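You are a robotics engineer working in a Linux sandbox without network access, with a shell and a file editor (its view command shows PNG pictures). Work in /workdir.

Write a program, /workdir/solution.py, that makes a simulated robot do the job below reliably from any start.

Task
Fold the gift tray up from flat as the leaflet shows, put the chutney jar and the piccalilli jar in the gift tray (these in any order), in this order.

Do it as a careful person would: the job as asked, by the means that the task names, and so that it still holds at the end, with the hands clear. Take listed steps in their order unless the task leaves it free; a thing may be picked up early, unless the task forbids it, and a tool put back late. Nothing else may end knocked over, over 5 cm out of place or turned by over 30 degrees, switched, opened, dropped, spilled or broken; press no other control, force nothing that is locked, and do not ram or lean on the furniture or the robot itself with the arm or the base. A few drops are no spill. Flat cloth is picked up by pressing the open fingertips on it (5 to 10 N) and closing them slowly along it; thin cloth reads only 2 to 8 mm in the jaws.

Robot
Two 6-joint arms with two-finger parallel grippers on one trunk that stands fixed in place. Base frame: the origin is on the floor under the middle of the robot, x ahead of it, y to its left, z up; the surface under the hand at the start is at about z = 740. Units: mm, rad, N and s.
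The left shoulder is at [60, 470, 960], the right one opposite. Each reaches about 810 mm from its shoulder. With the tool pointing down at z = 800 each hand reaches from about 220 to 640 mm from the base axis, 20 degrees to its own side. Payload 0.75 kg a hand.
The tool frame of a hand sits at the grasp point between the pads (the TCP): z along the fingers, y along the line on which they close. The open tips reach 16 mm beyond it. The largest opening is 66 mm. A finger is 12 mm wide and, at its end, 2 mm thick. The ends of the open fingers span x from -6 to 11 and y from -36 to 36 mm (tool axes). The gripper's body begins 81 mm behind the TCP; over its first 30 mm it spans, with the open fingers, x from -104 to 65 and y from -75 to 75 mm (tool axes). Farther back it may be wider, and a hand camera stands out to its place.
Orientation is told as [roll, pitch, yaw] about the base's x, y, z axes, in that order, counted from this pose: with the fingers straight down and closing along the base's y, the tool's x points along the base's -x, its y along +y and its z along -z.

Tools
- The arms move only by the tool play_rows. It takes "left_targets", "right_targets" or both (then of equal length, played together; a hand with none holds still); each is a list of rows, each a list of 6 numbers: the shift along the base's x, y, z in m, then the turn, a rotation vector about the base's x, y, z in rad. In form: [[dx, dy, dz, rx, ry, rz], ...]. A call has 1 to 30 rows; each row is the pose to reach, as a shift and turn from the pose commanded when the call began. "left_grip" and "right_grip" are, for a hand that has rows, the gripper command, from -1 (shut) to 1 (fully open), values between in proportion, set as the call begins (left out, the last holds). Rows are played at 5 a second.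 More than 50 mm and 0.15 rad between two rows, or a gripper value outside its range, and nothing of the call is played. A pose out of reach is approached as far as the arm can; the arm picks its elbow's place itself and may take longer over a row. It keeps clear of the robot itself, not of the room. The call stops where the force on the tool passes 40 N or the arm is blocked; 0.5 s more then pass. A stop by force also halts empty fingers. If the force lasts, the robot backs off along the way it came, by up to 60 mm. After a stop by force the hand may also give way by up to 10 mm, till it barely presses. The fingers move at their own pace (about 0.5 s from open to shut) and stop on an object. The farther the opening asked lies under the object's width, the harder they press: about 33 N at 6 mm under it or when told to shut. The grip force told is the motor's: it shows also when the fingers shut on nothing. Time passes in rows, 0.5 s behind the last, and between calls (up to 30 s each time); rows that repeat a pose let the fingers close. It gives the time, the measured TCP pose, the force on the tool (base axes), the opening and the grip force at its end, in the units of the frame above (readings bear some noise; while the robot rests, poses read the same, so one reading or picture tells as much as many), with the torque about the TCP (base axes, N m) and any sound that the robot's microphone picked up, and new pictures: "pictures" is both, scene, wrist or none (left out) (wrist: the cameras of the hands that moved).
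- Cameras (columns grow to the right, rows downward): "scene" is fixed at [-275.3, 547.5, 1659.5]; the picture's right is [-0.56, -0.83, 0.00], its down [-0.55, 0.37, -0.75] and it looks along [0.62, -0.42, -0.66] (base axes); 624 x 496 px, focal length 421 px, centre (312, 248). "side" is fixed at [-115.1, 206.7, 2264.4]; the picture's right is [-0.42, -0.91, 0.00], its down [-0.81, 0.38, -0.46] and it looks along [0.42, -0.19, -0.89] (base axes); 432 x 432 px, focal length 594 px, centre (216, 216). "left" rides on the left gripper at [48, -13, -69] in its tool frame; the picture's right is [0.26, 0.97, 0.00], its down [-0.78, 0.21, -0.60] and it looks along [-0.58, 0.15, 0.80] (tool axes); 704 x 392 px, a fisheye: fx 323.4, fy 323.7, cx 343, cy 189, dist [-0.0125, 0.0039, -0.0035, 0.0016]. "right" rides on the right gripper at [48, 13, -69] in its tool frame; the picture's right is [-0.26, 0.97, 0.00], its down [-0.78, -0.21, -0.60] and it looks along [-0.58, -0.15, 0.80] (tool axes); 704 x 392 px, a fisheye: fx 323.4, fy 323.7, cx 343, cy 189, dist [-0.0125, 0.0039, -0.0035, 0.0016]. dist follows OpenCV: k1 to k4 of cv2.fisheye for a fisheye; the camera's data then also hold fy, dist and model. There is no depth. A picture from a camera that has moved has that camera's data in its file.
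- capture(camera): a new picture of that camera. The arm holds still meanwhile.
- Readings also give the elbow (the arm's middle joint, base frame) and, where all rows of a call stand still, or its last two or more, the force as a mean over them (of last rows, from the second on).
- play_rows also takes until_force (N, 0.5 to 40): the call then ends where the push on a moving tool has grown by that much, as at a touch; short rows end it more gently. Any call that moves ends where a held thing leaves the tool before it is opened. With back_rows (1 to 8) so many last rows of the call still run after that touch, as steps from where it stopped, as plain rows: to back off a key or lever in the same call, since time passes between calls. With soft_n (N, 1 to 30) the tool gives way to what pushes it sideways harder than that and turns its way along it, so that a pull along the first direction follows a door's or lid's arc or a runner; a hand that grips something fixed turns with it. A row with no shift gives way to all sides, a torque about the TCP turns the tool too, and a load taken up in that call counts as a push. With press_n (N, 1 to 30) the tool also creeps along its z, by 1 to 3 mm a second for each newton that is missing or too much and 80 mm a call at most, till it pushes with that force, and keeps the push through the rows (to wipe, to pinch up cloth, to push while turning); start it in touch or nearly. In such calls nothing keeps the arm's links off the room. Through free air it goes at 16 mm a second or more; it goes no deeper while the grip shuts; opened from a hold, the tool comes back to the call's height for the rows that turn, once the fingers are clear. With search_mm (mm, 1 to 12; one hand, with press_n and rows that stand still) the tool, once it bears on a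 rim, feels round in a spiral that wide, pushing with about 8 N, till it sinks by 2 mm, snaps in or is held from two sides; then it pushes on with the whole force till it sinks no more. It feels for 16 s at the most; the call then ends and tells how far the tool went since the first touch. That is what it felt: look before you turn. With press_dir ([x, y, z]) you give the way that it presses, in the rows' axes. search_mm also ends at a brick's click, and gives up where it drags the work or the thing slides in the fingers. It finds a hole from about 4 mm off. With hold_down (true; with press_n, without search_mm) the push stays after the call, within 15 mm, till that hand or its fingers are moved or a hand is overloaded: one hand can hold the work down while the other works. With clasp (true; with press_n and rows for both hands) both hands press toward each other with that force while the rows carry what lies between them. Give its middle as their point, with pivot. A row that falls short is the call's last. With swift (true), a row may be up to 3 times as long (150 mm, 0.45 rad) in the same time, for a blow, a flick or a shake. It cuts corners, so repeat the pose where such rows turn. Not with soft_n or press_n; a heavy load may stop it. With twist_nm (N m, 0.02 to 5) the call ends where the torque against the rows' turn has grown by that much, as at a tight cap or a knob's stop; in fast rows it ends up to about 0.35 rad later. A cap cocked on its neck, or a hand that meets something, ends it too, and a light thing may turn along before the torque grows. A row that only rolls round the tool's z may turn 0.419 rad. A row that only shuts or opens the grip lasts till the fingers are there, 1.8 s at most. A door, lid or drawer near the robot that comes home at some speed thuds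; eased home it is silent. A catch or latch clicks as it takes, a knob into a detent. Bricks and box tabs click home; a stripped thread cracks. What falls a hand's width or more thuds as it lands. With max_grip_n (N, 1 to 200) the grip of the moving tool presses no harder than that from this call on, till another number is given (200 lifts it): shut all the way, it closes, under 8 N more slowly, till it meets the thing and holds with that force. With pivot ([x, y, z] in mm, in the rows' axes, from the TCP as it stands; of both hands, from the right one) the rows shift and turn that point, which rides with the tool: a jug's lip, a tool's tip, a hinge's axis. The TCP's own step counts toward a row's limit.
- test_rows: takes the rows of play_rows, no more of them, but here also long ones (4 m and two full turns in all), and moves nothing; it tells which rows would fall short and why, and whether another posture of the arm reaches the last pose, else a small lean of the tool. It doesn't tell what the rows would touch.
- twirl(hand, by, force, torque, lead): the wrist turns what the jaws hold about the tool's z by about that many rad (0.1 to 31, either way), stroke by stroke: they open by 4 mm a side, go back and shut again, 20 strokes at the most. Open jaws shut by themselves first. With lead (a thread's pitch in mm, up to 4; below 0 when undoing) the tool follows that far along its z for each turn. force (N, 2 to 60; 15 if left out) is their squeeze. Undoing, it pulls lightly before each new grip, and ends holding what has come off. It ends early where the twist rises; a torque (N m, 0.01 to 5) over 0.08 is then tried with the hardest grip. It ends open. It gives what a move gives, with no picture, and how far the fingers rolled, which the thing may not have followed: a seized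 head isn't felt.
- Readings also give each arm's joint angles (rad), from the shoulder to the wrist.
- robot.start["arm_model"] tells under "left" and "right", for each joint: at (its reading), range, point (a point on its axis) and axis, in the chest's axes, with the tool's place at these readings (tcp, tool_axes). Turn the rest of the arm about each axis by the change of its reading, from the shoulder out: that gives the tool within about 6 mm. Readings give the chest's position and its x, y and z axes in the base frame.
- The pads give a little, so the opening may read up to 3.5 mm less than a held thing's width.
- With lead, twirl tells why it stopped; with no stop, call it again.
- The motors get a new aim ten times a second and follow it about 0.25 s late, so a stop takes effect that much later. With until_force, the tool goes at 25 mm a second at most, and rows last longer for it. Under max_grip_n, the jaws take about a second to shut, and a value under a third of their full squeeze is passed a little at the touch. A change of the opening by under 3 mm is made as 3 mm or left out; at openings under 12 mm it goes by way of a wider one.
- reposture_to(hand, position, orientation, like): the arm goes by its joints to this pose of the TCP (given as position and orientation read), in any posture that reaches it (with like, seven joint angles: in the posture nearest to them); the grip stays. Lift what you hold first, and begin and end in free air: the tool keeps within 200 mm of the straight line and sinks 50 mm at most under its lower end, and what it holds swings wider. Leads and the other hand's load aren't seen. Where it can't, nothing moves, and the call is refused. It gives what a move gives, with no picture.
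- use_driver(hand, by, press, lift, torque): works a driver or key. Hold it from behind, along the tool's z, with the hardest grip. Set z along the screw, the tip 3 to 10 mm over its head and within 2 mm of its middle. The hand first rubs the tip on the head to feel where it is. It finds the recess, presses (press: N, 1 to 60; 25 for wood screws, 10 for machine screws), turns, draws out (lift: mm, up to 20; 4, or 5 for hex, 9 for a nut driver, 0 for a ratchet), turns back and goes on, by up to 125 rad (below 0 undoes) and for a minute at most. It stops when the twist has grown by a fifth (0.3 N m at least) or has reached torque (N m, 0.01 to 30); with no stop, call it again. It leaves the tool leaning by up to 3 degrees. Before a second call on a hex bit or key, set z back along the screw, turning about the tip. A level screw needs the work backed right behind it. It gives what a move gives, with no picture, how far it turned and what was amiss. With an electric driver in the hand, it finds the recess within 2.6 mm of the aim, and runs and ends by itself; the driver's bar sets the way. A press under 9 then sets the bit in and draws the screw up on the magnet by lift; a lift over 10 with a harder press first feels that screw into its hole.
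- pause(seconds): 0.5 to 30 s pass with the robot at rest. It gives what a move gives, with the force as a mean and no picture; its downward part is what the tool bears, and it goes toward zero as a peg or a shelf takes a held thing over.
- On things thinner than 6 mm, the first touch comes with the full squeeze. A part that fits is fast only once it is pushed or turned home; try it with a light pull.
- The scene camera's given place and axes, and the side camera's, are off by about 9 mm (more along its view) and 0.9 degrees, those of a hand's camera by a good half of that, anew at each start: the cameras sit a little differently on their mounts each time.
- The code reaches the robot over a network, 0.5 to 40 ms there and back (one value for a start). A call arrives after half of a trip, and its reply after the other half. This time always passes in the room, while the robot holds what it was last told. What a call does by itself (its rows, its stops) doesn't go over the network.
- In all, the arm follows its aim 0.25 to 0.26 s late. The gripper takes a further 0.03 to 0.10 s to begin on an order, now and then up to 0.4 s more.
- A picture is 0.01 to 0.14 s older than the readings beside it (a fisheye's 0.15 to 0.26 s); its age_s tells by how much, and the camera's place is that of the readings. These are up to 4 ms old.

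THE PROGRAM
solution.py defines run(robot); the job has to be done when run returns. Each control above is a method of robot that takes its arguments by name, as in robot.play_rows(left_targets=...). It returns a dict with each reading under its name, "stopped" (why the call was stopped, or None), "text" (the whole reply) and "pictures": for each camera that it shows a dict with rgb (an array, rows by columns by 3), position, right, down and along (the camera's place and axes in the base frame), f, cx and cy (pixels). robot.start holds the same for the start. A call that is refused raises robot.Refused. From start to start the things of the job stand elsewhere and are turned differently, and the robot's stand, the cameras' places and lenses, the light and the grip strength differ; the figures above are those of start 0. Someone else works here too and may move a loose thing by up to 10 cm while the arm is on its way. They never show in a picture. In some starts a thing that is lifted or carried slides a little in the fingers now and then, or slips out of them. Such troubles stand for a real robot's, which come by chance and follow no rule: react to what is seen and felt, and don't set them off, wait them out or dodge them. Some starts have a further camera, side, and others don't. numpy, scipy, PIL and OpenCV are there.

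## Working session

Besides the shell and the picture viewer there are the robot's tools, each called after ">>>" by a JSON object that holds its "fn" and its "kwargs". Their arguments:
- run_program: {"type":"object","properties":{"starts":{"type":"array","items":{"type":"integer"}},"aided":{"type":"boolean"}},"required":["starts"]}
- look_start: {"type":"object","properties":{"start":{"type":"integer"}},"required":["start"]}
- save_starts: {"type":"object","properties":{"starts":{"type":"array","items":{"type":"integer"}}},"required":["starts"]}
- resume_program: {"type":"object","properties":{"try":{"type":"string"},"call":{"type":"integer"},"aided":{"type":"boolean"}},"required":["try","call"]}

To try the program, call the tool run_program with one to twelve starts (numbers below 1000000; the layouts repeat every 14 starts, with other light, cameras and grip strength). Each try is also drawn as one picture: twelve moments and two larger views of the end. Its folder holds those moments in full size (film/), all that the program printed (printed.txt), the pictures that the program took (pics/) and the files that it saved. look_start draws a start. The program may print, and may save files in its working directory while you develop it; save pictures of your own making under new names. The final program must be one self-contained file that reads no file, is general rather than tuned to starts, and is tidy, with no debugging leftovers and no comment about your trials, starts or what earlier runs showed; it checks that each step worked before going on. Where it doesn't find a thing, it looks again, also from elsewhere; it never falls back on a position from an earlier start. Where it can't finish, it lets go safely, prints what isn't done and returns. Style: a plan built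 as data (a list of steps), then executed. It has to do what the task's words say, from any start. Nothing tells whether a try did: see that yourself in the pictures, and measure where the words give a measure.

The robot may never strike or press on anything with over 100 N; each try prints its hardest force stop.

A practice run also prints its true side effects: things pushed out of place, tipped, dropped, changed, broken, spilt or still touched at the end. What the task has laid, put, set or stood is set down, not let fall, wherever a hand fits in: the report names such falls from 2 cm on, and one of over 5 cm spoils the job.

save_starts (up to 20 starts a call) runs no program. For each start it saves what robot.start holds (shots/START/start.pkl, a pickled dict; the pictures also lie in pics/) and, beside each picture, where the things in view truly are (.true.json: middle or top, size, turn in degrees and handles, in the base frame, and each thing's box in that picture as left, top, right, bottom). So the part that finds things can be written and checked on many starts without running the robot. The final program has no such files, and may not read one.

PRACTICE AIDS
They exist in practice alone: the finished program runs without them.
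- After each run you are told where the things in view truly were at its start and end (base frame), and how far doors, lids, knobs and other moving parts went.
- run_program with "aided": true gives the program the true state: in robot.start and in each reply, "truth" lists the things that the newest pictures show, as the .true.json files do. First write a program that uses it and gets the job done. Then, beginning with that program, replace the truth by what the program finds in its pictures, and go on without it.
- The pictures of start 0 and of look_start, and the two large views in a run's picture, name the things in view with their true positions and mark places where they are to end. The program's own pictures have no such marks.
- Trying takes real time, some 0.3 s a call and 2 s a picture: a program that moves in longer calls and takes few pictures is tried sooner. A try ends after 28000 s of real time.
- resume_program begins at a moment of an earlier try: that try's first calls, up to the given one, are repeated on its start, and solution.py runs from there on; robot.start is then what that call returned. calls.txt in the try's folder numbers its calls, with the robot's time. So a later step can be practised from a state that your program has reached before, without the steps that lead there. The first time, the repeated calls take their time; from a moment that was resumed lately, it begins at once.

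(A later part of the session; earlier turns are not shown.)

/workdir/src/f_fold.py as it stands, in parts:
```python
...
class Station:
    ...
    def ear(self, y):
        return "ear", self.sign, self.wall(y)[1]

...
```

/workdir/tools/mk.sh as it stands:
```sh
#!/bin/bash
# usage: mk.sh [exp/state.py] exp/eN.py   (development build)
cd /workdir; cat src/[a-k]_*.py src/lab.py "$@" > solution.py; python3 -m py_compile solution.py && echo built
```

```bash
cd /workdir && cat src/b_vision.py
```

```text
# ----------------------------------------------------------------------------
# Pictures
# ----------------------------------------------------------------------------


COARSE = 3  # pixels to a cell of the coarse picture


class View:
    """A picture with its lens, and its pose as the robot gives it."""

    def __init__(self, picture):
        self.rgb = np.asarray(picture["rgb"]).astype(np.float32)
        self.red = self.rgb[..., 0]
        self.pale = (self.rgb[..., 1] + 1) / (self.red + 2)  # low on the red card
        self.tone = np.log(self.rgb + 12)
        self.focal = vec(picture["f"], picture.get("fy", picture["f"]))
        self.centre = vec(picture["cx"], picture["cy"])
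        self.dist = picture["dist"] if picture.get("model") == "fisheye" else None
        axes = np.array([picture[k] for k in ("right", "down", "along")], float).T
        self.pose = pose(picture["position"], Rotation.from_matrix(axes).as_matrix())
        self.usable = np.ones(self.red.shape, np.uint8)

    def _bent(self, angle):
        k, a = self.dist, angle * angle
        return angle * (1 + a * (k[0] + a * (k[1] + a * (k[2] + a * k[3]))))

    def project(self, points):
        """Pixels of points given in the camera's axes."""
        if self.dist is None:
            depth = np.maximum(points[..., 2:], 1.0)
            return self.centre + self.focal * points[..., :2] / depth
        radius = np.hypot(points[..., 0], points[..., 1]) + 1e-9
        angle = np.minimum(np.arctan2(radius, points[..., 2]), 1.5)
        return self.centre + self.focal * points[..., :2] * (self._bent(angle) / radius)[..., None]

    def rays(self, pixels):
        """Unit directions, in the camera's axes, of pixels."""
        flat = (np.asarray(pixels, float) - self.centre) / self.focal
        if self.dist is None:
            return unit(np.concatenate([flat, np.ones_like(flat[..., :1])], -1))
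        radius = np.linalg.norm(flat, axis=-1, keepdims=True) + 1e-9
        angle = radius.copy()
        for _ in range(4):
            angle += radius - self._bent(angle)
        return np.concatenate([flat / radius * np.sin(angle), np.cos(angle)], -1)

    @staticmethod
    def sample(image, pixels, order=1):
        return map_coordinates(image, [pixels[..., 1], pixels[..., 0]], order=order, cval=0)

    @cached_property
    def votes(self):
        """A coarse picture: 1 on the card's red, -1 on the ground, 0 where that cannot be told."""
        votes = ((self.pale < 0.46) & (self.red > 35)) * 1.0 - ((self.pale > 0.55) & (self.red > 75))
        return cv2.resize((votes * self.usable).astype(np.float32), None, fx=1 / COARSE, fy=1 / COARSE,
                          interpolation=cv2.INTER_AREA)

    def card_to_ground(self, inner, outer):
        return ((self.sample(self.pale, inner) < 0.46) & (self.sample(self.pale, outer) > 0.55)
                & (self.sample(self.red, inner) > 30) & (self.sample(self.red, outer) > 75)
                & (self.sample(self.usable, outer, 0) > 0))

    def cover(self, points, margin):
        """Marks the convex body with these corners (camera's axes) as hiding the scene."""
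        steps = np.linspace(0, 1, 5)[:, None, None, None]
        dense = (points[:, None] * steps + points[None] * (1 - steps)).reshape(-1, 3)
        dense = dense[dense[:, 2] > 5]
        if len(dense) > 2:
            hull = cv2.convexHull(np.clip(self.project(dense), -3000, 3000).astype(np.int32))
            cv2.fillConvexPoly(self.usable, hull, 0)
            cv2.polylines(self.usable, [hull], True, 0, 2 * margin)


def find_steps(view, image, pixels, normals, reach, accept):
    """Looks along each normal for the best step up in `image`.

    accept(inner, outer) gets the pixels on both sides of each candidate.
    Returns the places of the steps, and which of them were found.
    """
    offsets = np.arange(-reach - 3, reach + 3.01, 0.5)
    line = pixels[:, None] + normals[:, None] * offsets[None, :, None]
    values = view.sample(image, line)
    rise = values[:, 8:-4] - values[:, 4:-8]
    rise = rise * accept(line[:, 2:-10], line[:, 10:-2])
    best = np.argmax(rise * (1 - 0.4 * np.abs(offsets[6:-6]) / reach), axis=1)
    rows = np.arange(len(pixels))
    window = values[rows[:, None], best[:, None] + np.arange(3, 10)]
    slope = np.maximum(np.diff(window, axis=1), 0) ** 2 + 1e-12
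    place = offsets[best + 6] + slope @ np.linspace(-1.25, 1.25, 6) / slope.sum(1)
    return pixels + normals * place[:, None], rise[rows, best] > 0


def fit_edges(predict, values, prior, spread, found, normals, scale):
    """Robust least squares: moves the predicted pixels onto the found edges."""
    values = values.copy()
    for _ in range(4):
        here = predict(values)
        miss = ((here - found) * normals).sum(1)
        slopes = np.stack([((predict(values + 1e-3 * step) - here) * normals).sum(1) * 1e3
                           for step in np.diag(spread)], 1)
        weight = 1 / (1 + (miss / scale) ** 2) / (2 * scale) ** 2
        normal = slopes.T @ (slopes * weight[:, None]) + np.eye(len(values))
        values -= spread * np.linalg.solve(normal, slopes.T @ (miss * weight) + (values - prior) / spread)
    miss = ((predict(values) - found) * normals).sum(1)
    return values, miss, np.linalg.inv(normal) * np.outer(spread, spread)


# ----------------------------------------------------------------------------
# The gripper, in the hand frame. A finger's y counts from its pad outward.
# ----------------------------------------------------------------------------

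TIP_NEAR, TIP_FAR = vec(-7.9, 0, -16), vec(1.8, 0, -16)
FINGER_EDGES = [(vec(-7.9, 1.95, -16), vec(-17.6, 22.4, 31.7), 12),
                (TIP_NEAR, TIP_FAR, 6),
                (TIP_FAR, vec(19, 4.7, 31.7), 12)]
FINGER_BLADE = np.array([TIP_NEAR, TIP_FAR, (-7.9, 2, -16), (1.8, 2, -16),
                         (-19, 5, 38), (-19, 25, 38), (27, 7, 55), (27, 28, 55)], float)
FINGER_HEEL = np.array([(x, y, z) for y in (5.5, 28)
                        for x, z in ((-19, 34), (-29, 42), (-31, 50), (-26, 58), (27, 58))], float)


def on_finger(points, side, opening):
    return (points + vec(0, opening / 2, 0)) * vec(1, side, 1)


def calibrate_mount(view, mount, opening):
    """The pose of a hand camera in the hand frame, from its view of the open fingers."""
    points, along, inside = [], [], []
    for side in (1, -1):
        for start, end, count in FINGER_EDGES:
            for share in np.linspace(0.15, 0.8, count):
                points.append(on_finger(start + share * (end - start), side, opening))
                along.append(unit(end - start) * vec(1, side, 1))
                inside.append(on_finger(vec(-1, 5, 5), side, opening))
    points, along, inside = np.array(points), np.array(along), np.array(inside)

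    def seen(values, what):
        return view.project(carry(inverse(mount @ nudge(values)), what))

    def dark_to_bright(inner, outer):
        low, high = view.sample(view.red, inner), view.sample(view.red, outer)
        return (low < 110) & (high > low + 45)

    values, spread = np.zeros(6), vec(7, 7, 7, 0.006, 0.006, 0.006)
    for reach in (45, 30, 16, 8, 4, 3):
        pixels = seen(values, points)
        normals = unit(seen(values, points + along) - pixels)[:, ::-1] * vec(1, -1)
        normals *= np.sign(((pixels - seen(values, inside)) * normals).sum(1))[:, None]
        found, good = find_steps(view, view.red, pixels, normals, reach, dark_to_bright)
        if good.sum() < 30:
            return None
        values, miss, _ = fit_edges(lambda v: seen(v, points[good]), values, np.zeros(6), spread,
                                    found[good], normals[good], max(0.3, reach / 6))
    return mount @ nudge(values) if (np.abs(miss) < 0.7).sum() >= 50 else None


# ----------------------------------------------------------------------------
# The card. Its frame: origin on the table under the middle of the floor, x
# along the long walls, z up. A panel is named by its kind and by the signs of
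# the end (x) and the side (y) where it lies.
# ----------------------------------------------------------------------------

CARD = 2.0
WALL_HINGE, WALL_EDGE, EAR_HINGE = 56.0, 108.0, 83.4
END_HINGE, TOP_HINGE, FLAP_HINGE, FLAP_EDGE = 85.7, 137.8, 142.5, 193.1


def build_panels():
    """name: (parent, point on the crease, its axis, outline when flat)."""
    def across(*half):
        return list(half) + [(x, -y) for x, y in reversed(half)]

    panels = {"floor": (None, None, None, np.array(across((-END_HINGE, WALL_HINGE), (END_HINGE, WALL_HINGE))))}
    for s in (1, -1):
        wall = [(-EAR_HINGE, WALL_HINGE), (-EAR_HINGE, WALL_EDGE), (EAR_HINGE, WALL_EDGE), (EAR_HINGE, WALL_HINGE)]
        panels["wall", s] = ("floor", vec(0, s * WALL_HINGE, 1), vec(s, 0, 0), np.array(wall) * (1, s))
    for e in (1, -1):
        axis = vec(0, -e, 0)
        ear = [(EAR_HINGE, 58.7), (EAR_HINGE, 106.5), (110.4, 104.8), (135.3, 90.7), (135.3, 62), (132, 58.7)]
        for s in (1, -1):
            panels["ear", e, s] = (("wall", s), vec(e * EAR_HINGE, 0, 1), axis, np.array(ear) * (e, s))
        parent = "floor"
        for kind, near, far in (("end", (END_HINGE, 57.1), (TOP_HINGE, 57.1)),
                                ("top", (TOP_HINGE, 53.9), (FLAP_HINGE, 53.7)),
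                                ("flap", (FLAP_HINGE, 53.7), (FLAP_EDGE, 50.9))):
            panels[kind, e] = (parent, vec(e * near[0], 0, 1), axis, np.array(across(near, far)) * (e, 1))
            parent = (kind, e)
    return panels


PANELS = build_panels()
NAMES = list(PANELS)
CREASES = NAMES[1:]
FLAT = dict.fromkeys(CREASES, 0.0)
SLOTS = [np.array([(79.7, 18.3), (79.7, 41.4), (82.9, 41.4), (82.9, 18.3)]) * (e, s)
         for e in (1, -1) for s in (1, -1)]


def outline_sides(outline):
    """Start, end and outward normal of each side of a convex outline."""
    ends = np.roll(outline, -1, 0)
    normals = unit(ends - outline)[:, ::-1] * (1, -1)
    return outline, ends, normals * np.sign(((outline - outline.mean(0)) * normals).sum(1))[:, None]


def build_edge_points():
    """Points along all edges: panel, place when flat, outward normal, whether on a slot."""
    rows = []
    shapes = [(i, PANELS[name][3], 1) for i, name in enumerate(NAMES)] + [(0, slot, -1) for slot in SLOTS]
    for index, outline, sign in shapes:
        for start, end, normal in zip(*outline_sides(outline)):
            count = int(np.linalg.norm(end - start) / 5.5)
            for share in (np.arange(count) + 1) / (count + 1):
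                x, y = start + share * (end - start)
                if not (abs(x) > FLAP_EDGE - 0.1 and 17 < abs(y) < 43):  # not on the tabs
                    rows.append((index, x, y, 1, *(sign * normal), 0, sign < 0))
    rows = np.array(rows, float)
    return rows[:, 0].astype(int), rows[:, 1:4], rows[:, 4:7], rows[:, 7] > 0


EDGE_PANEL, EDGE_POINT, EDGE_NORMAL, EDGE_IN_SLOT = build_edge_points()
PANEL_SIDES = [outline_sides(PANELS[name][3]) for name in NAMES]
RIMS = [np.concatenate([np.linspace(start, end, int(np.linalg.norm(end - start) / 20) + 1, endpoint=False)
                        for start, end in zip(starts, ends)]) for starts, ends, _ in PANEL_SIDES]
RIM_PANEL = np.repeat(np.arange(len(RIMS)), [len(rim) for rim in RIMS])
RIM_POINT = np.column_stack([np.concatenate(RIMS), np.ones(len(RIM_PANEL))])
RIM_ENDS = np.cumsum([len(rim) for rim in RIMS])[:-1]


def panel_poses(angles):
    """Where each panel goes from its flat place, for crease angles in degrees."""
    poses = {"floor": np.eye(4)}
    for name in CREASES:
        parent, point, axis, _ = PANELS[name]
        rotation = turn(axis * np.radians(angles[name]))
        poses[name] = poses[parent] @ pose(point - rotation @ point, rotation)
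    return poses


def ray_hits(poses, rays):
    """Distance along each ray (from the origin) to each panel; inf where it misses."""
    depths = np.full((len(rays), len(NAMES)), np.inf)
    for index, (starts, _, normals) in enumerate(PANEL_SIDES):
        back = inverse(poses[index])
        origin, way = back[:3, 3], rays @ back[:3, :3].T
        depth = (1 - origin[2]) / (way[:, 2] + 1e-12)
        spot = origin[:2] + way[:, :2] * depth[:, None]
        inside = (spot @ normals.T < (starts * normals).sum(1) + 0.01).all(1) & (depth > 0)
        depths[inside, index] = depth[inside]
    return depths


def panels_seen(view, card, angles):
    """The poses of all panels in the camera's axes."""
    return inverse(view.pose) @ card @ np.array(list(panel_poses(angles).values()))


def on_panels(poses, panels, points):
    return np.einsum("nij,nj->ni", poses[panels, :3, :3], points) + poses[panels, :3, 3]


def moved(card, x, y, degrees):
    return card @ pose((x, y, 0), about_z(degrees))


def overlap(views, card, angles):
    """How much red the card's silhouette would cover in the pictures, less how much ground."""
    poses, total = card @ np.array(list(panel_poses(angles).values())), 0.0
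    points = on_panels(poses, RIM_PANEL, RIM_POINT)
    for view in views:
        pixels = (view.project(carry(inverse(view.pose), points)) + 0.5) / COARSE - 0.5
        shape = np.zeros(view.votes.shape, np.uint8)
        for rim in np.split(np.rint(pixels * 8).astype(np.int32), RIM_ENDS):
            cv2.fillPoly(shape, [rim], 1, shift=3)
        total += float(view.votes[shape > 0].sum())
    return total


def match_roughly(views, card, angles, free, shift):
    """Slides and bends the card, by a search of drawn guesses, till it covers the red best.

    free is {crease: spread in degrees}; shift is the spread of its place in mm.
    """
    prior = vec(0, 0, 0, *[angles[name] for name in free])
    spread = vec(shift, shift, shift / 2, *free.values())

    def state(guess):
        values = prior + spread * guess
        return moved(card, *values[:3]), {**angles, **dict(zip(free, values[3:]))}

    draw = np.random.default_rng(0)
    middle, cloud = np.zeros(len(prior)), np.eye(len(prior))
    for _ in range(16):
        guesses = draw.multivariate_normal(middle, cloud, 30 + int(shift))
        worth = [overlap(views, *state(guess)) - 6 * guess @ guess for guess in guesses]
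        best = guesses[np.argsort(worth)[-8:]]
        cloud = 0.5 * cloud + 0.5 * (best - middle).T @ (best - middle) / len(best)
        middle = best.mean(0)
    return state(middle)


class Fit:
    """The card as matched to its outline in pictures: its pose and crease angles, and how well they match."""

    def __init__(self, views, card, angles, free, shift, play=(1, 1, 0.8, 0.3, 0.3, 0.3), reaches=(16, 10, 6, 4, 2.5)):
        """play is how far each picture may be off by itself: 3 in mm, 3 in degrees (the card's axes)."""
        self.views, self.first, self.given, self.free = views, card, dict(angles), list(free)
        prior = np.concatenate([np.zeros(3), [angles[name] for name in free], np.zeros(6 * len(views))])
        spread = np.concatenate([(shift, shift, shift / 2), list(free.values()),
                                 np.tile([*play[:3], *np.radians(play[3:])], len(views))])
        values, covariance = prior.copy(), np.diag(spread ** 2)
        for reach in reaches:
            sought, kept, edges = [], [], []
            for view, poses in zip(views, self._poses(values)):
                panels, points, pixels, normals = self._outline(view, poses, reach)
                found, good = find_steps(view, view.pale, pixels, normals, reach, view.card_to_ground)
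                sought.append(panels)
                kept.append((panels[good], points[good]))
                edges.append(np.hstack([found, normals])[good])
            edges = np.concatenate(edges)
            values, miss, covariance = fit_edges(
                lambda v: np.concatenate([view.project(on_panels(poses, *these))
                                          for view, poses, these in zip(views, self._poses(v), kept)]),
                values, prior, spread, edges[:, :2], edges[:, 2:], max(0.4, reach / 5))
        self.card, self.angles, self.cards = self._state(values)
        self.count = int((np.abs(miss) < 1.2).sum())
        self.share = self.count / max(sum(map(len, sought)), 1)
        self.covariance = covariance[-6:, -6:]
        self.place_doubt = float(np.sqrt(covariance[0, 0] + covariance[1, 1]))
        self.doubt = dict(zip(self.free, np.sqrt(np.diag(covariance)[3:])))

    def _state(self, values):
        card = moved(self.first, *values[:3])
        plays = values[3 + len(self.free):].reshape(-1, 6)
        return card, {**self.given, **dict(zip(self.free, values[3:]))}, [card @ nudge(play) for play in plays]

    def _poses(self, values):
        _, angles, cards = self._state(values)
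        panels = np.array(list(panel_poses(angles).values()))
        return [inverse(view.pose) @ card @ panels for view, card in zip(self.views, cards)]

    @staticmethod
    def _outline(view, poses, reach):
        """The edge points that should show against the ground, with their pixels and normals."""
        panels = EDGE_PANEL
        middle = on_panels(poses, panels, EDGE_POINT)
        facing = -np.sign((poses[panels, :3, 2] * middle).sum(1))
        points = EDGE_POINT + facing[:, None] * vec(0, 0, 0.45 * CARD)
        placed = on_panels(poses, panels, points)
        pixels = view.project(placed)
        along = view.project(on_panels(poses, panels, points + np.cross(EDGE_NORMAL, (0, 0, 1)))) - pixels
        outward = view.project(on_panels(poses, panels, points + EDGE_NORMAL)) - pixels
        normals = unit(along)[:, ::-1] * (1, -1)
        width = (outward * normals).sum(1)
        normals *= np.sign(width)[:, None]
        beyond = ray_hits(poses, view.rays(view.project(middle) + 2.5 * normals))
        beyond[EDGE_IN_SLOT, 0] = np.inf
        within = ray_hits(poses, view.rays(view.project(middle) - 2.0 * normals))
        keep = np.isinf(beyond).all(1) & np.isfinite(within).any(1) & (placed[:, 2] > 10)
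        keep &= ~EDGE_IN_SLOT | ((np.abs(width) > 0.9) & (reach <= 6))
        for shift in (-4, 4):
            probe = pixels + shift * normals
            keep &= view.sample(view.usable, probe, 0) > 0
            keep &= view.sample(view.red, probe) > (75 if shift > 0 else 30)
        return panels[keep], points[keep], pixels[keep], normals[keep]


def ear_angle(views, cards, angles, ear):
    """The angle at which the ear's rim lies on an edge in the pictures, be it red on red; None if it does at none."""
    chosen = (EDGE_PANEL == NAMES.index(ear)) & (EDGE_NORMAL @ vec(ear[1], ear[2], 0) > 0.5)
    panels, points = EDGE_PANEL[chosen], EDGE_POINT[chosen]
    along = np.cross(EDGE_NORMAL[chosen], (0, 0, 1))
    panels, points, along = (np.concatenate(three) for three in zip(*[(panels, points + step * along, along)
                                                                     for step in (-1.8, 0, 1.8)]))
    choices, worth = np.arange(-24, 130, 1.5), []
    for angle in choices:
        total = 0.0
        for view, card in zip(views, cards):
            poses = panels_seen(view, card, {**angles, ear: angle})
            placed = on_panels(poses, panels, points)
            pixels = view.project(placed)
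            normals = unit(view.project(on_panels(poses, panels, points + along)) - pixels)[:, ::-1] * (1, -1)
            reach = np.linalg.norm(placed, axis=1)
            clear = ray_hits(poses, unit(placed)).min(1) > reach - 3
            across = normals * (1.2 + view.focal[0] * CARD / 2 / reach)[:, None]
            before, on, after = (np.stack([view.sample(view.tone[..., channel], pixels + step * across)
                                           for channel in (0, 1)], 1) for step in (-1, 0, 1))
            contrast = np.linalg.norm(before - on, axis=1) + np.linalg.norm(after - on, axis=1)
            clear &= view.sample(view.usable, pixels, 0) > 0
            total += (clear * (np.minimum(contrast, 1.0) - 0.3)).sum()
        worth.append(total / len(points))
    worth = np.convolve(worth, (0.25, 0.5, 0.25), "same")
    return choices[np.argmax(worth)] if worth.max() > 0.3 else None


def on_table(x, y, degrees):
    return pose((x, y, TABLE), about_z(degrees))


def search_blank(views):
    """Where the flat blank best matches the red seen on the table: its pose and the match (0 to 1)."""
    cell, corner = 5.0, vec(-100, -600)
    grid = np.stack(np.meshgrid(np.arange(220), np.arange(240)), -1) * cell + corner
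    grid = np.concatenate([grid, np.full_like(grid[..., :1], TABLE)], -1)
    votes = np.zeros(grid.shape[:2], np.float32)
    for view in views:
        placed = carry(inverse(view.pose), grid)
        pixels = view.project(placed)
        known = (view.sample(view.usable, pixels, 0) > 0) & (view.sample(view.red, pixels) > 70)
        known &= placed[..., 2] > 0.3 * np.linalg.norm(placed, axis=-1)
        votes += known * np.where(view.sample(view.pale, pixels) < 0.46, 1, -1)
    votes = np.clip(votes, -1, 1)
    best = (0.0, None)
    for degrees in range(0, 180, 3):
        shape = np.zeros((101, 101), np.uint8)
        for _, _, _, outline in PANELS.values():
            cv2.fillConvexPoly(shape, np.rint(outline @ about_z(degrees)[:2, :2].T / cell + 50).astype(np.int32), 1)
        rim = cv2.dilate(shape, np.ones((17, 17))) - shape
        template = (shape / shape.sum() - rim / rim.sum()).astype(np.float32) / 2
        _, match, _, spot = cv2.minMaxLoc(cv2.matchTemplate(votes, template, cv2.TM_CCORR))
        if match > best[0]:
            best = (match, on_table(*((vec(*spot) + 50) * cell + corner), degrees))
    return best[1], best[0]


# ----------------------------------------------------------------------------
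# The jars: 43 mm wide, 45 mm high, under a gold lid
# ----------------------------------------------------------------------------

JAR_RADIUS, JAR_HEIGHT = 21.5, 45.0


def find_lids(view, low, high, cell=2.0, height=JAR_HEIGHT):
    """The lids of upright jars between the corners low and high, best first: (x, y, score from 0 to 1)."""
    pad = int(32 / cell)
    xs, ys = (np.arange(a - pad * cell, b + pad * cell, cell) for a, b in zip(low, high))
    grid = np.stack([*np.meshgrid(xs, ys, indexing="ij"), np.full((len(xs), len(ys)), TABLE + height)], -1)
    placed = carry(inverse(view.pose), grid)
    pixels = view.project(placed).astype(np.float32)
    rgb = cv2.remap(cv2.GaussianBlur(view.rgb, (0, 0), 0.8), pixels, None, cv2.INTER_LINEAR)
    known = cv2.remap(view.usable, pixels, None, cv2.INTER_NEAREST) * (rgb[..., 0] > 20)
    known *= view.pose[2, 3] - grid[..., 2] > 0.42 * np.linalg.norm(placed, axis=-1)
    tone = np.log(rgb + 12)
    yellow = tone @ vec(-1, 1.6, -0.6)
    wood = (view.pale > 0.55) & (view.red > 100)
    yellow[rgb[..., 1] < 0.55 * rgb[..., 0]] = np.median(view.tone[wood] @ vec(-1, 1.6, -0.6))
    layers = np.dstack([tone, yellow, known]).astype(np.float32)

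    def ring(radius):
        ways = [about_z(degrees)[:2, 0] * radius / cell + pad for degrees in range(0, 360, 15)]
        return np.array([layers[i:i + len(xs) - 2 * pad, j:j + len(ys) - 2 * pad] for i, j in np.rint(ways).astype(int)])

    core, inner, outer, around = ring(9), ring(JAR_RADIUS - 2.5), ring(JAR_RADIUS + 2.5), ring(30)
    seen = inner[..., 4] * outer[..., 4]
    step = np.linalg.norm((inner - outer)[..., :4] * (1, 1, 1, 2), axis=-1)
    drift = np.linalg.norm((inner - core)[..., :4] * (1, 1, 1, 2), axis=-1)
    edge = np.sort(seen * (step - 0.5 * drift) / (step + 0.5 * drift + 0.05), axis=0)[3:16].mean(0)
    golden = np.minimum(core[..., 3].mean(0), inner[..., 3].mean(0)) - np.percentile(around[..., 3], 35, axis=0)
    score = edge * np.clip(golden / 0.04, 0, 1) * (core[..., 0].min(0) > np.log(90))
    score *= ((core[..., 0] - core[..., 2]).mean(0) > 0.12) & ((core[..., 0] - core[..., 1]).max(0) < 0.33)
    lids = []
    while len(lids) < 3 and score.max() > 0.1:
        i, j = np.unravel_index(np.argmax(score), score.shape)
        near = np.zeros(score.shape)
        cv2.circle(near, (int(j), int(i)), int(35 / cell), 1, -1)
        weight = near * np.maximum(score - 0.7 * score[i, j], 0)
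        lids.append((*np.tensordot(weight, grid[pad:-pad, pad:-pad, :2], 2) / weight.sum(), score[i, j]))
        score = score * (1 - near)
    return lids
```

```bash
cd /workdir
tools/mk.sh
```

```text
built
```

>>> {"fn": "run_program", "kwargs": {"starts": [75,76,77,78,79,80,81,82,83,84,85,87], "aided": true}}

```text
start 75: the program ran to its end; ended at 592 s after 251 calls; force stops 0; side effects: none; picture: runs/036_start75/film.png
truly, at the start (base frame, mm): gift tray middle [403.0, -1.0, 741.0], turned 113.0 degrees; chutney jar middle [331.0, 268.0, 762.0], turned -137.0 degrees; gift tray inside top [399.0, -3.0, 742.0], turned 113.0 degrees; piccalilli jar middle [459.0, -294.0, 762.0], turned 138.0 degrees; gift tray right wall top middle [348.0, 128.0, 741.0], turned to -0.0 degrees (shut 90.0, open 0.0); gift tray right outer wall middle [359.0, 102.0, 741.0], turned to 0.0 degrees (shut 90.0, open 0.0); gift tray right inner wall middle [337.0, 153.0, 741.0], turned to -0.0 degrees (shut 90.0, open 0.0); gift tray right back ear middle [286.0, 66.0, 741.0], turned to -0.0 degrees (shut 90.0, open 0.0); gift tray left back ear middle [371.0, -132.0, 741.0], turned to 0.0 degrees (shut 90.0, open 0.0); gift tray right front ear middle [434.0, 129.0, 741.0], turned to -0.0 degrees (shut 90.0, open 0.0); gift tray back wall middle [327.0, -34.0, 741.0], turned to -0.0 degrees (shut 90.0, open 0.0); gift tray left outer wall middle [447.0, -104.0, 741.0], turned to 0.0 degrees (shut 90.0, open 0.0); gift tray left wall top middle [458.0, -130.0, 741.0], turned to -0.0 degrees (shut 90.0, open 0.0); gift tray left inner wall middle [469.0, -156.0, 741.0], turned to -0.0 degrees (shut 90.0, open 0.0); gift tray front wall middle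 [478.0, 31.0, 741.0], turned to -0.0 degrees (shut 90.0, open 0.0); gift tray left front ear middle [519.0, -69.0, 741.0], turned to -0.0 degrees (shut 90.0, open 0.0)
truly, at the end (base frame, mm): gift tray middle [378.0, 0.0, 741.0], turned -91.0 degrees; chutney jar middle [377.0, 35.0, 764.0], turned 140.0 degrees; gift tray inside top [382.0, 0.0, 742.0], turned -91.0 degrees; piccalilli jar middle [374.0, -34.0, 764.0], turned -140.0 degrees; gift tray right wall top middle [378.0, -84.0, 793.0], turned to 89.1 degrees (shut 90.0, open 0.0); gift tray left wall top middle [379.0, 83.0, 793.0], turned to 89.3 degrees (shut 90.0, open 0.0); gift tray right outer wall middle [377.0, -86.0, 767.0], turned to 89.5 degrees (shut 90.0, open 0.0); gift tray left outer wall middle [379.0, 86.0, 767.0], turned to 89.5 degrees (shut 90.0, open 0.0); gift tray right inner wall middle [378.0, -82.0, 767.0], turned to 91.0 degrees (shut 90.0, open 0.0); gift tray left inner wall middle [379.0, 81.0, 767.0], turned to 91.0 degrees (shut 90.0, open 0.0); gift tray left front ear middle [348.0, 84.0, 766.0], turned to 89.5 degrees (shut 90.0, open 0.0); gift tray right front ear middle [346.0, -84.0, 766.0], turned to 89.5 degrees (shut 90.0, open 0.0); gift tray right back ear middle [409.0, -84.0, 766.0], turned to 89.5 degrees (shut 90.0, open 0.0); gift tray left back ear middle [411.0, 83.0, 766.0], turned to 89.5 degrees (shut 90.0, open 0.0); gift tray front wall middle [322.0, 0.0, 767.0], turned to 89.4 degrees (shut 90.0, open 0.0); gift tray back wall middle [435.0, -1.0, 767.0], turned to 89.5 degrees (shut 90.0, open 0.0)
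truly, parts that move: gift tray right wall top turns from 90 (shut) to 0 (open) degrees: -0 at the start, -0 to 102.9 on the way, 89.1 at the end; gift tray right outer wall turns from 90 (shut) to 0 (open) degrees: 0 at the start, -0.2 to 90.6 on the way, 89.5 at the end; gift tray right inner wall turns from 90 (shut) to 0 (open) degrees: -0 at the start, -0.5 to 107.6 on the way, 91 at the end; gift tray right back ear turns from 90 (shut) to 0 (open) degrees: -0 at the start, -27.7 to 157.2 on the way, 89.5 at the end; gift tray left back ear turns from 90 (shut) to 0 (open) degrees: 0 at the start, -27.7 to 158.4 on the way, 89.5 at the end; gift tray right front ear turns from 90 (shut) to 0 (open) degrees: -0 at the start, -31.9 to 157.3 on the way, 89.5 at the end; gift tray back wall turns from 90 (shut) to 0 (open) degrees: -0 at the start, -0.1 to 149.7 on the way, 89.5 at the end; gift tray left outer wall turns from 90 (shut) to 0 (open) degrees: 0 at the start, -0.2 to 90.6 on the way, 89.5 at the end
P: The tray is folded and holds both jars.

start 76: the program ran to its end; ended at 192 s after 93 calls; force stops 1, the hardest at 40 N; side effects: none; picture: runs/036_start76/film.png
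truly, at the start (base frame, mm): gift tray middle [372.0, -61.0, 741.0], turned -24.0 degrees; chutney jar middle [451.0, 257.0, 762.0], turned -40.0 degrees; gift tray inside top [374.0, -58.0, 742.0], turned -24.0 degrees; piccalilli jar middle [547.0, -341.0, 762.0], turned 119.0 degrees; gift tray left back ear middle [306.0, 56.0, 741.0], turned to 0.0 degrees (shut 90.0, open 0.0); gift tray back wall middle [405.0, 14.0, 741.0], turned to -0.0 degrees (shut 90.0, open 0.0); gift tray left outer wall middle [270.0, -16.0, 741.0], turned to 0.0 degrees (shut 90.0, open 0.0); gift tray left wall top middle [244.0, -5.0, 741.0], turned to -0.0 degrees (shut 90.0, open 0.0); gift tray left inner wall middle [218.0, 6.0, 741.0], turned to -0.0 degrees (shut 90.0, open 0.0); gift tray right back ear middle [503.0, -31.0, 741.0], turned to -0.0 degrees (shut 90.0, open 0.0); gift tray left front ear middle [241.0, -92.0, 741.0], turned to -0.0 degrees (shut 90.0, open 0.0); gift tray front wall middle [339.0, -137.0, 741.0], turned to -0.0 degrees (shut 90.0, open 0.0); gift tray right outer wall middle [475.0, -106.0, 741.0], turned to 0.0 degrees (shut 90.0, open 0.0); gift tray right wall top middle [501.0, -118.0, 741.0], turned to -0.0 degrees (shut 90.0, open 0.0); gift tray right front ear middle [439.0, -178.0, 741.0], turned to -0.0 degrees (shut 90.0, open 0.0); gift tray right inner wall middle [526.0, -129.0, 741.0], turned to -0.0 degrees (shut 90.0, open 0.0)
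truly, at the end (base frame, mm): gift tray middle [367.0, -16.0, 741.0], turned 28.0 degrees; chutney jar middle [426.0, 418.0, 762.0], turned -40.0 degrees; gift tray inside top [365.0, -12.0, 742.0], turned 28.0 degrees; piccalilli jar middle [547.0, -341.0, 762.0], turned 119.0 degrees; gift tray left front ear middle [310.0, -137.0, 742.0], turned to 1.3 degrees (shut 90.0, open 0.0); gift tray right back ear middle [424.0, 106.0, 741.0], turned to 0.5 degrees (shut 90.0, open 0.0); gift tray front wall middle [406.0, -88.0, 741.0], turned to 0.6 degrees (shut 90.0, open 0.0); gift tray back wall middle [328.0, 57.0, 741.0], turned to 0.0 degrees (shut 90.0, open 0.0); gift tray left outer wall middle [268.0, -68.0, 741.0], turned to 0.2 degrees (shut 90.0, open 0.0); gift tray left wall top middle [243.0, -82.0, 741.0], turned to 0.0 degrees (shut 90.0, open 0.0); gift tray right outer wall middle [466.0, 37.0, 741.0], turned to 0.1 degrees (shut 90.0, open 0.0); gift tray right wall top middle [491.0, 51.0, 741.0], turned to -0.1 degrees (shut 90.0, open 0.0); gift tray left inner wall middle [219.0, -95.0, 741.0], turned to -0.0 degrees (shut 90.0, open 0.0); gift tray right inner wall middle [515.0, 64.0, 741.0], turned to -0.0 degrees (shut 90.0, open 0.0); gift tray right front ear middle [500.0, -35.0, 741.0], turned to 0.3 degrees (shut 90.0, open 0.0); gift tray left back ear middle [234.0, 4.0, 741.0], turned to 0.6 degrees (shut 90.0, open 0.0)
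truly, parts that move: gift tray left back ear turns from 90 (shut) to 0 (open) degrees: 0 at the start, 0 to 0.7 on the way, 0.6 at the end; gift tray back wall turns from 90 (shut) to 0 (open) degrees: -0 at the start, -0.1 to -0 on the way, 0 at the end; gift tray left outer wall turns from 90 (shut) to 0 (open) degrees: 0 at the start, 0 to 0.3 on the way, 0.2 at the end; gift tray left wall top turns from 90 (shut) to 0 (open) degrees: -0 at the start, -0 to -0 on the way, 0 at the end; gift tray left inner wall turns from 90 (shut) to 0 (open) degrees: -0 at the start, -0 to -0 on the way, -0 at the end; gift tray right back ear turns from 90 (shut) to 0 (open) degrees: -0 at the start, -0 to 0.8 on the way, 0.5 at the end; gift tray left front ear turns from 90 (shut) to 0 (open) degrees: -0 at the start, -0 to 1.3 on the way, 1.3 at the end; gift tray front wall turns from 90 (shut) to 0 (open) degrees: -0 at the start, -0.2 to 0.6 on the way, 0.6 at the end
P: Not done: lift the edge of the long wall on the right; raise the long wall on the right

start 77: the program ran to its end; ended at 620 s after 263 calls; force stops 0; side effects: none; picture: runs/036_start77/film.png
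truly, at the start (base frame, mm): gift tray middle [424.0, 90.0, 741.0], turned 113.0 degrees; chutney jar middle [506.0, 296.0, 762.0], turned 12.0 degrees; gift tray inside top [420.0, 88.0, 742.0], turned 113.0 degrees; piccalilli jar middle [370.0, -298.0, 762.0], turned -43.0 degrees; gift tray left back ear middle [392.0, -41.0, 741.0], turned to 0.0 degrees (shut 90.0, open 0.0); gift tray left wall top middle [478.0, -40.0, 741.0], turned to -0.0 degrees (shut 90.0, open 0.0); gift tray left inner wall middle [489.0, -65.0, 741.0], turned to -0.0 degrees (shut 90.0, open 0.0); gift tray left outer wall middle [467.0, -14.0, 741.0], turned to 0.0 degrees (shut 90.0, open 0.0); gift tray back wall middle [348.0, 58.0, 741.0], turned to -0.0 degrees (shut 90.0, open 0.0); gift tray left front ear middle [540.0, 21.0, 741.0], turned to -0.0 degrees (shut 90.0, open 0.0); gift tray right back ear middle [308.0, 158.0, 741.0], turned to -0.0 degrees (shut 90.0, open 0.0); gift tray front wall middle [499.0, 121.0, 741.0], turned to -0.0 degrees (shut 90.0, open 0.0); gift tray right outer wall middle [380.0, 193.0, 741.0], turned to 0.0 degrees (shut 90.0, open 0.0); gift tray right wall top middle [369.0, 219.0, 741.0], turned to -0.0 degrees (shut 90.0, open 0.0); gift tray right front ear middle [456.0, 220.0, 741.0], turned to -0.0 degrees (shut 90.0, open 0.0); gift tray right inner wall middle [358.0, 244.0, 741.0], turned to -0.0 degrees (shut 90.0, open 0.0)
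truly, at the end (base frame, mm): gift tray middle [382.0, -6.0, 741.0], turned -89.0 degrees; chutney jar middle [378.0, 29.0, 764.0], turned -78.0 degrees; gift tray inside top [386.0, -6.0, 742.0], turned -89.0 degrees; piccalilli jar middle [380.0, -41.0, 764.0], turned 40.0 degrees; gift tray right wall top middle [384.0, -90.0, 793.0], turned to 88.1 degrees (shut 90.0, open 0.0); gift tray left wall top middle [380.0, 77.0, 793.0], turned to 89.2 degrees (shut 90.0, open 0.0); gift tray right outer wall middle [384.0, -92.0, 767.0], turned to 89.5 degrees (shut 90.0, open 0.0); gift tray right inner wall middle [384.0, -88.0, 768.0], turned to 92.0 degrees (shut 90.0, open 0.0); gift tray right front ear middle [352.0, -91.0, 766.0], turned to 89.5 degrees (shut 90.0, open 0.0); gift tray right back ear middle [415.0, -89.0, 766.0], turned to 89.5 degrees (shut 90.0, open 0.0); gift tray left outer wall middle [379.0, 80.0, 767.0], turned to 89.5 degrees (shut 90.0, open 0.0); gift tray left inner wall middle [380.0, 75.0, 767.0], turned to 91.2 degrees (shut 90.0, open 0.0); gift tray left front ear middle [348.0, 76.0, 766.0], turned to 89.5 degrees (shut 90.0, open 0.0); gift tray left back ear middle [411.0, 78.0, 766.0], turned to 89.5 degrees (shut 90.0, open 0.0); gift tray front wall middle [325.0, -8.0, 767.0], turned to 89.1 degrees (shut 90.0, open 0.0); gift tray back wall middle [438.0, -5.0, 767.0], turned to 89.3 degrees (shut 90.0, open 0.0)
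truly, parts that move: gift tray left back ear turns from 90 (shut) to 0 (open) degrees: 0 at the start, -27.7 to 160.2 on the way, 89.5 at the end; gift tray left wall top turns from 90 (shut) to 0 (open) degrees: -0 at the start, -0 to 103.8 on the way, 89.2 at the end; gift tray left inner wall turns from 90 (shut) to 0 (open) degrees: -0 at the start, -0.4 to 102.6 on the way, 91.2 at the end; gift tray left outer wall turns from 90 (shut) to 0 (open) degrees: 0 at the start, -0.2 to 90.6 on the way, 89.5 at the end; gift tray back wall turns from 90 (shut) to 0 (open) degrees: -0 at the start, -0.1 to 149.3 on the way, 89.3 at the end; gift tray left front ear turns from 90 (shut) to 0 (open) degrees: -0 at the start, -27.7 to 158.6 on the way, 89.5 at the end; gift tray right back ear turns from 90 (shut) to 0 (open) degrees: -0 at the start, -27.7 to 156.2 on the way, 89.5 at the end; gift tray front wall turns from 90 (shut) to 0 (open) degrees: -0 at the start, -0 to 149 on the way, 89.1 at the end
P: The tray is folded and holds both jars.

start 78: the program ran to its end; ended at 543 s after 225 calls; force stops 0; side effects: none; picture: runs/036_start78/film.png
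truly, at the start (base frame, mm): gift tray middle [422.0, -53.0, 741.0], turned -137.0 degrees; chutney jar middle [514.0, 411.0, 762.0], turned -145.0 degrees; gift tray inside top [425.0, -56.0, 742.0], turned -137.0 degrees; piccalilli jar middle [378.0, -318.0, 762.0], turned 91.0 degrees; gift tray right back ear middle [397.0, -185.0, 741.0], turned to -0.0 degrees (shut 90.0, open 0.0); gift tray right outer wall middle [340.0, -129.0, 741.0], turned to 0.0 degrees (shut 90.0, open 0.0); gift tray right wall top middle [319.0, -148.0, 741.0], turned to -0.0 degrees (shut 90.0, open 0.0); gift tray right inner wall middle [299.0, -167.0, 741.0], turned to -0.0 degrees (shut 90.0, open 0.0); gift tray back wall middle [478.0, -113.0, 741.0], turned to -0.0 degrees (shut 90.0, open 0.0); gift tray right front ear middle [288.0, -67.0, 741.0], turned to -0.0 degrees (shut 90.0, open 0.0); gift tray front wall middle [366.0, 7.0, 741.0], turned to -0.0 degrees (shut 90.0, open 0.0); gift tray left front ear middle [446.0, 79.0, 741.0], turned to -0.0 degrees (shut 90.0, open 0.0); gift tray left back ear middle [556.0, -39.0, 741.0], turned to 0.0 degrees (shut 90.0, open 0.0); gift tray left outer wall middle [504.0, 23.0, 741.0], turned to 0.0 degrees (shut 90.0, open 0.0); gift tray left wall top middle [525.0, 42.0, 741.0], turned to -0.0 degrees (shut 90.0, open 0.0); gift tray left inner wall middle [545.0, 61.0, 741.0], turned to -0.0 degrees (shut 90.0, open 0.0)
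truly, at the end (base frame, mm): gift tray middle [376.0, -11.0, 741.0], turned 89.0 degrees; chutney jar middle [374.0, 24.0, 764.0], turned 132.0 degrees; gift tray inside top [372.0, -10.0, 742.0], turned 89.0 degrees; piccalilli jar middle [373.0, -45.0, 764.0], turned 172.0 degrees; gift tray left wall top middle [374.0, -94.0, 793.0], turned to 89.0 degrees (shut 90.0, open 0.0); gift tray right wall top middle [378.0, 73.0, 793.0], turned to 90.1 degrees (shut 90.0, open 0.0); gift tray left outer wall middle [374.0, -97.0, 767.0], turned to 89.5 degrees (shut 90.0, open 0.0); gift tray left inner wall middle [374.0, -92.0, 767.0], turned to 91.1 degrees (shut 90.0, open 0.0); gift tray left front ear middle [406.0, -95.0, 766.0], turned to 89.5 degrees (shut 90.0, open 0.0); gift tray left back ear middle [342.0, -93.0, 766.0], turned to 89.5 degrees (shut 90.0, open 0.0); gift tray right outer wall middle [378.0, 75.0, 767.0], turned to 89.5 degrees (shut 90.0, open 0.0); gift tray right inner wall middle [378.0, 71.0, 767.0], turned to 90.3 degrees (shut 90.0, open 0.0); gift tray right back ear middle [346.0, 74.0, 766.0], turned to 89.5 degrees (shut 90.0, open 0.0); gift tray right front ear middle [409.0, 72.0, 766.0], turned to 89.5 degrees (shut 90.0, open 0.0); gift tray front wall middle [432.0, -12.0, 767.0], turned to 89.3 degrees (shut 90.0, open 0.0); gift tray back wall middle [319.0, -9.0, 767.0], turned to 89.3 degrees (shut 90.0, open 0.0)
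truly, parts that move: gift tray right back ear turns from 90 (shut) to 0 (open) degrees: -0 at the start, -22.7 to 157.9 on the way, 89.5 at the end; gift tray right outer wall turns from 90 (shut) to 0 (open) degrees: 0 at the start, -0.2 to 90.6 on the way, 89.5 at the end; gift tray right wall top turns from 90 (shut) to 0 (open) degrees: -0 at the start, -0 to 103.5 on the way, 90.1 at the end; gift tray right inner wall turns from 90 (shut) to 0 (open) degrees: -0 at the start, -0.1 to 107.2 on the way, 90.3 at the end; gift tray back wall turns from 90 (shut) to 0 (open) degrees: -0 at the start, -0 to 147 on the way, 89.3 at the end; gift tray right front ear turns from 90 (shut) to 0 (open) degrees: -0 at the start, -23.7 to 157.4 on the way, 89.5 at the end; gift tray front wall turns from 90 (shut) to 0 (open) degrees: -0 at the start, -0.1 to 147.4 on the way, 89.3 at the end; gift tray left front ear turns from 90 (shut) to 0 (open) degrees: -0 at the start, -23.7 to 156.3 on the way, 89.5 at the end
P: The tray is folded and holds both jars.

start 79: the program ran to its end; ended at 580 s after 239 calls; force stops 0; side effects: none; picture: runs/036_start79/film.png
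truly, at the start (base frame, mm): gift tray middle [444.0, -152.0, 741.0], turned 81.0 degrees; chutney jar middle [536.0, 233.0, 762.0], turned 99.0 degrees; gift tray inside top [440.0, -152.0, 742.0], turned 81.0 degrees; piccalilli jar middle [327.0, -512.0, 762.0], turned -21.0 degrees; gift tray right back ear middle [381.0, -34.0, 741.0], turned to -0.0 degrees (shut 90.0, open 0.0); gift tray right inner wall middle [470.0, 14.0, 741.0], turned to -0.0 degrees (shut 90.0, open 0.0); gift tray right wall top middle [466.0, -14.0, 741.0], turned to -0.0 degrees (shut 90.0, open 0.0); gift tray right outer wall middle [462.0, -42.0, 741.0], turned to 0.0 degrees (shut 90.0, open 0.0); gift tray back wall middle [363.0, -140.0, 741.0], turned to -0.0 degrees (shut 90.0, open 0.0); gift tray left inner wall middle [419.0, -319.0, 741.0], turned to -0.0 degrees (shut 90.0, open 0.0); gift tray left wall top middle [423.0, -291.0, 741.0], turned to -0.0 degrees (shut 90.0, open 0.0); gift tray left back ear middle [348.0, -247.0, 741.0], turned to 0.0 degrees (shut 90.0, open 0.0); gift tray left outer wall middle [427.0, -263.0, 741.0], turned to 0.0 degrees (shut 90.0, open 0.0); gift tray right front ear middle [540.0, -58.0, 741.0], turned to -0.0 degrees (shut 90.0, open 0.0); gift tray left front ear middle [507.0, -271.0, 741.0], turned to -0.0 degrees (shut 90.0, open 0.0); gift tray front wall middle [526.0, -165.0, 741.0], turned to -0.0 degrees (shut 90.0, open 0.0)
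truly, at the end (base frame, mm): gift tray middle [384.0, -3.0, 741.0], turned -90.0 degrees; chutney jar middle [379.0, 32.0, 764.0], turned 36.0 degrees; gift tray inside top [388.0, -3.0, 742.0], turned -90.0 degrees; piccalilli jar middle [384.0, -38.0, 764.0], turned 79.0 degrees; gift tray right wall top middle [384.0, -87.0, 793.0], turned to 89.9 degrees (shut 90.0, open 0.0); gift tray left wall top middle [383.0, 81.0, 793.0], turned to 89.9 degrees (shut 90.0, open 0.0); gift tray right outer wall middle [384.0, -89.0, 767.0], turned to 89.5 degrees (shut 90.0, open 0.0); gift tray right inner wall middle [384.0, -84.0, 767.0], turned to 90.2 degrees (shut 90.0, open 0.0); gift tray right front ear middle [352.0, -86.0, 766.0], turned to 89.5 degrees (shut 90.0, open 0.0); gift tray right back ear middle [416.0, -86.0, 766.0], turned to 89.5 degrees (shut 90.0, open 0.0); gift tray left outer wall middle [383.0, 83.0, 767.0], turned to 89.5 degrees (shut 90.0, open 0.0); gift tray left inner wall middle [383.0, 79.0, 767.0], turned to 90.5 degrees (shut 90.0, open 0.0); gift tray left front ear middle [352.0, 81.0, 766.0], turned to 89.5 degrees (shut 90.0, open 0.0); gift tray left back ear middle [415.0, 81.0, 766.0], turned to 89.5 degrees (shut 90.0, open 0.0); gift tray front wall middle [327.0, -3.0, 767.0], turned to 89.3 degrees (shut 90.0, open 0.0); gift tray back wall middle [440.0, -3.0, 767.0], turned to 89.3 degrees (shut 90.0, open 0.0)
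truly, parts that move: gift tray right back ear turns from 90 (shut) to 0 (open) degrees: -0 at the start, -27.5 to 159.6 on the way, 89.5 at the end; gift tray right inner wall turns from 90 (shut) to 0 (open) degrees: -0 at the start, -0.3 to 104.7 on the way, 90.2 at the end; gift tray right wall top turns from 90 (shut) to 0 (open) degrees: -0 at the start, -0 to 101.7 on the way, 89.9 at the end; gift tray right outer wall turns from 90 (shut) to 0 (open) degrees: 0 at the start, -0.2 to 90.6 on the way, 89.5 at the end; gift tray back wall turns from 90 (shut) to 0 (open) degrees: -0 at the start, -0 to 148.7 on the way, 89.3 at the end; gift tray left inner wall turns from 90 (shut) to 0 (open) degrees: -0 at the start, -0.3 to 105.1 on the way, 90.5 at the end; gift tray left wall top turns from 90 (shut) to 0 (open) degrees: -0 at the start, -0 to 103.2 on the way, 89.9 at the end; gift tray left back ear turns from 90 (shut) to 0 (open) degrees: 0 at the start, -27.5 to 160.2 on the way, 89.5 at the end
P: The tray is folded and holds both jars.

start 80: the program ran to its end; ended at 643 s after 272 calls; force stops 1, the hardest at 40 N; side effects: none; picture: runs/036_start80/film.png
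truly, at the start (base frame, mm): gift tray middle [372.0, -108.0, 741.0], turned -106.0 degrees; chutney jar middle [372.0, 233.0, 762.0], turned 124.0 degrees; gift tray inside top [376.0, -109.0, 742.0], turned -106.0 degrees; piccalilli jar middle [422.0, -309.0, 762.0], turned -175.0 degrees; gift tray right back ear middle [420.0, -234.0, 741.0], turned to -0.0 degrees (shut 90.0, open 0.0); gift tray right wall top middle [334.0, -243.0, 741.0], turned to -0.0 degrees (shut 90.0, open 0.0); gift tray right inner wall middle [326.0, -270.0, 741.0], turned to -0.0 degrees (shut 90.0, open 0.0); gift tray right outer wall middle [342.0, -216.0, 741.0], turned to 0.0 degrees (shut 90.0, open 0.0); gift tray left front ear middle [324.0, 17.0, 741.0], turned to -0.0 degrees (shut 90.0, open 0.0); gift tray left wall top middle [410.0, 27.0, 741.0], turned to -0.0 degrees (shut 90.0, open 0.0); gift tray left outer wall middle [402.0, 0.0, 741.0], turned to 0.0 degrees (shut 90.0, open 0.0); gift tray left inner wall middle [417.0, 54.0, 741.0], turned to -0.0 degrees (shut 90.0, open 0.0); gift tray right front ear middle [265.0, -190.0, 741.0], turned to -0.0 degrees (shut 90.0, open 0.0); gift tray back wall middle [451.0, -131.0, 741.0], turned to -0.0 degrees (shut 90.0, open 0.0); gift tray front wall middle [293.0, -86.0, 741.0], turned to -0.0 degrees (shut 90.0, open 0.0); gift tray left back ear middle [478.0, -26.0, 741.0], turned to 0.0 degrees (shut 90.0, open 0.0)
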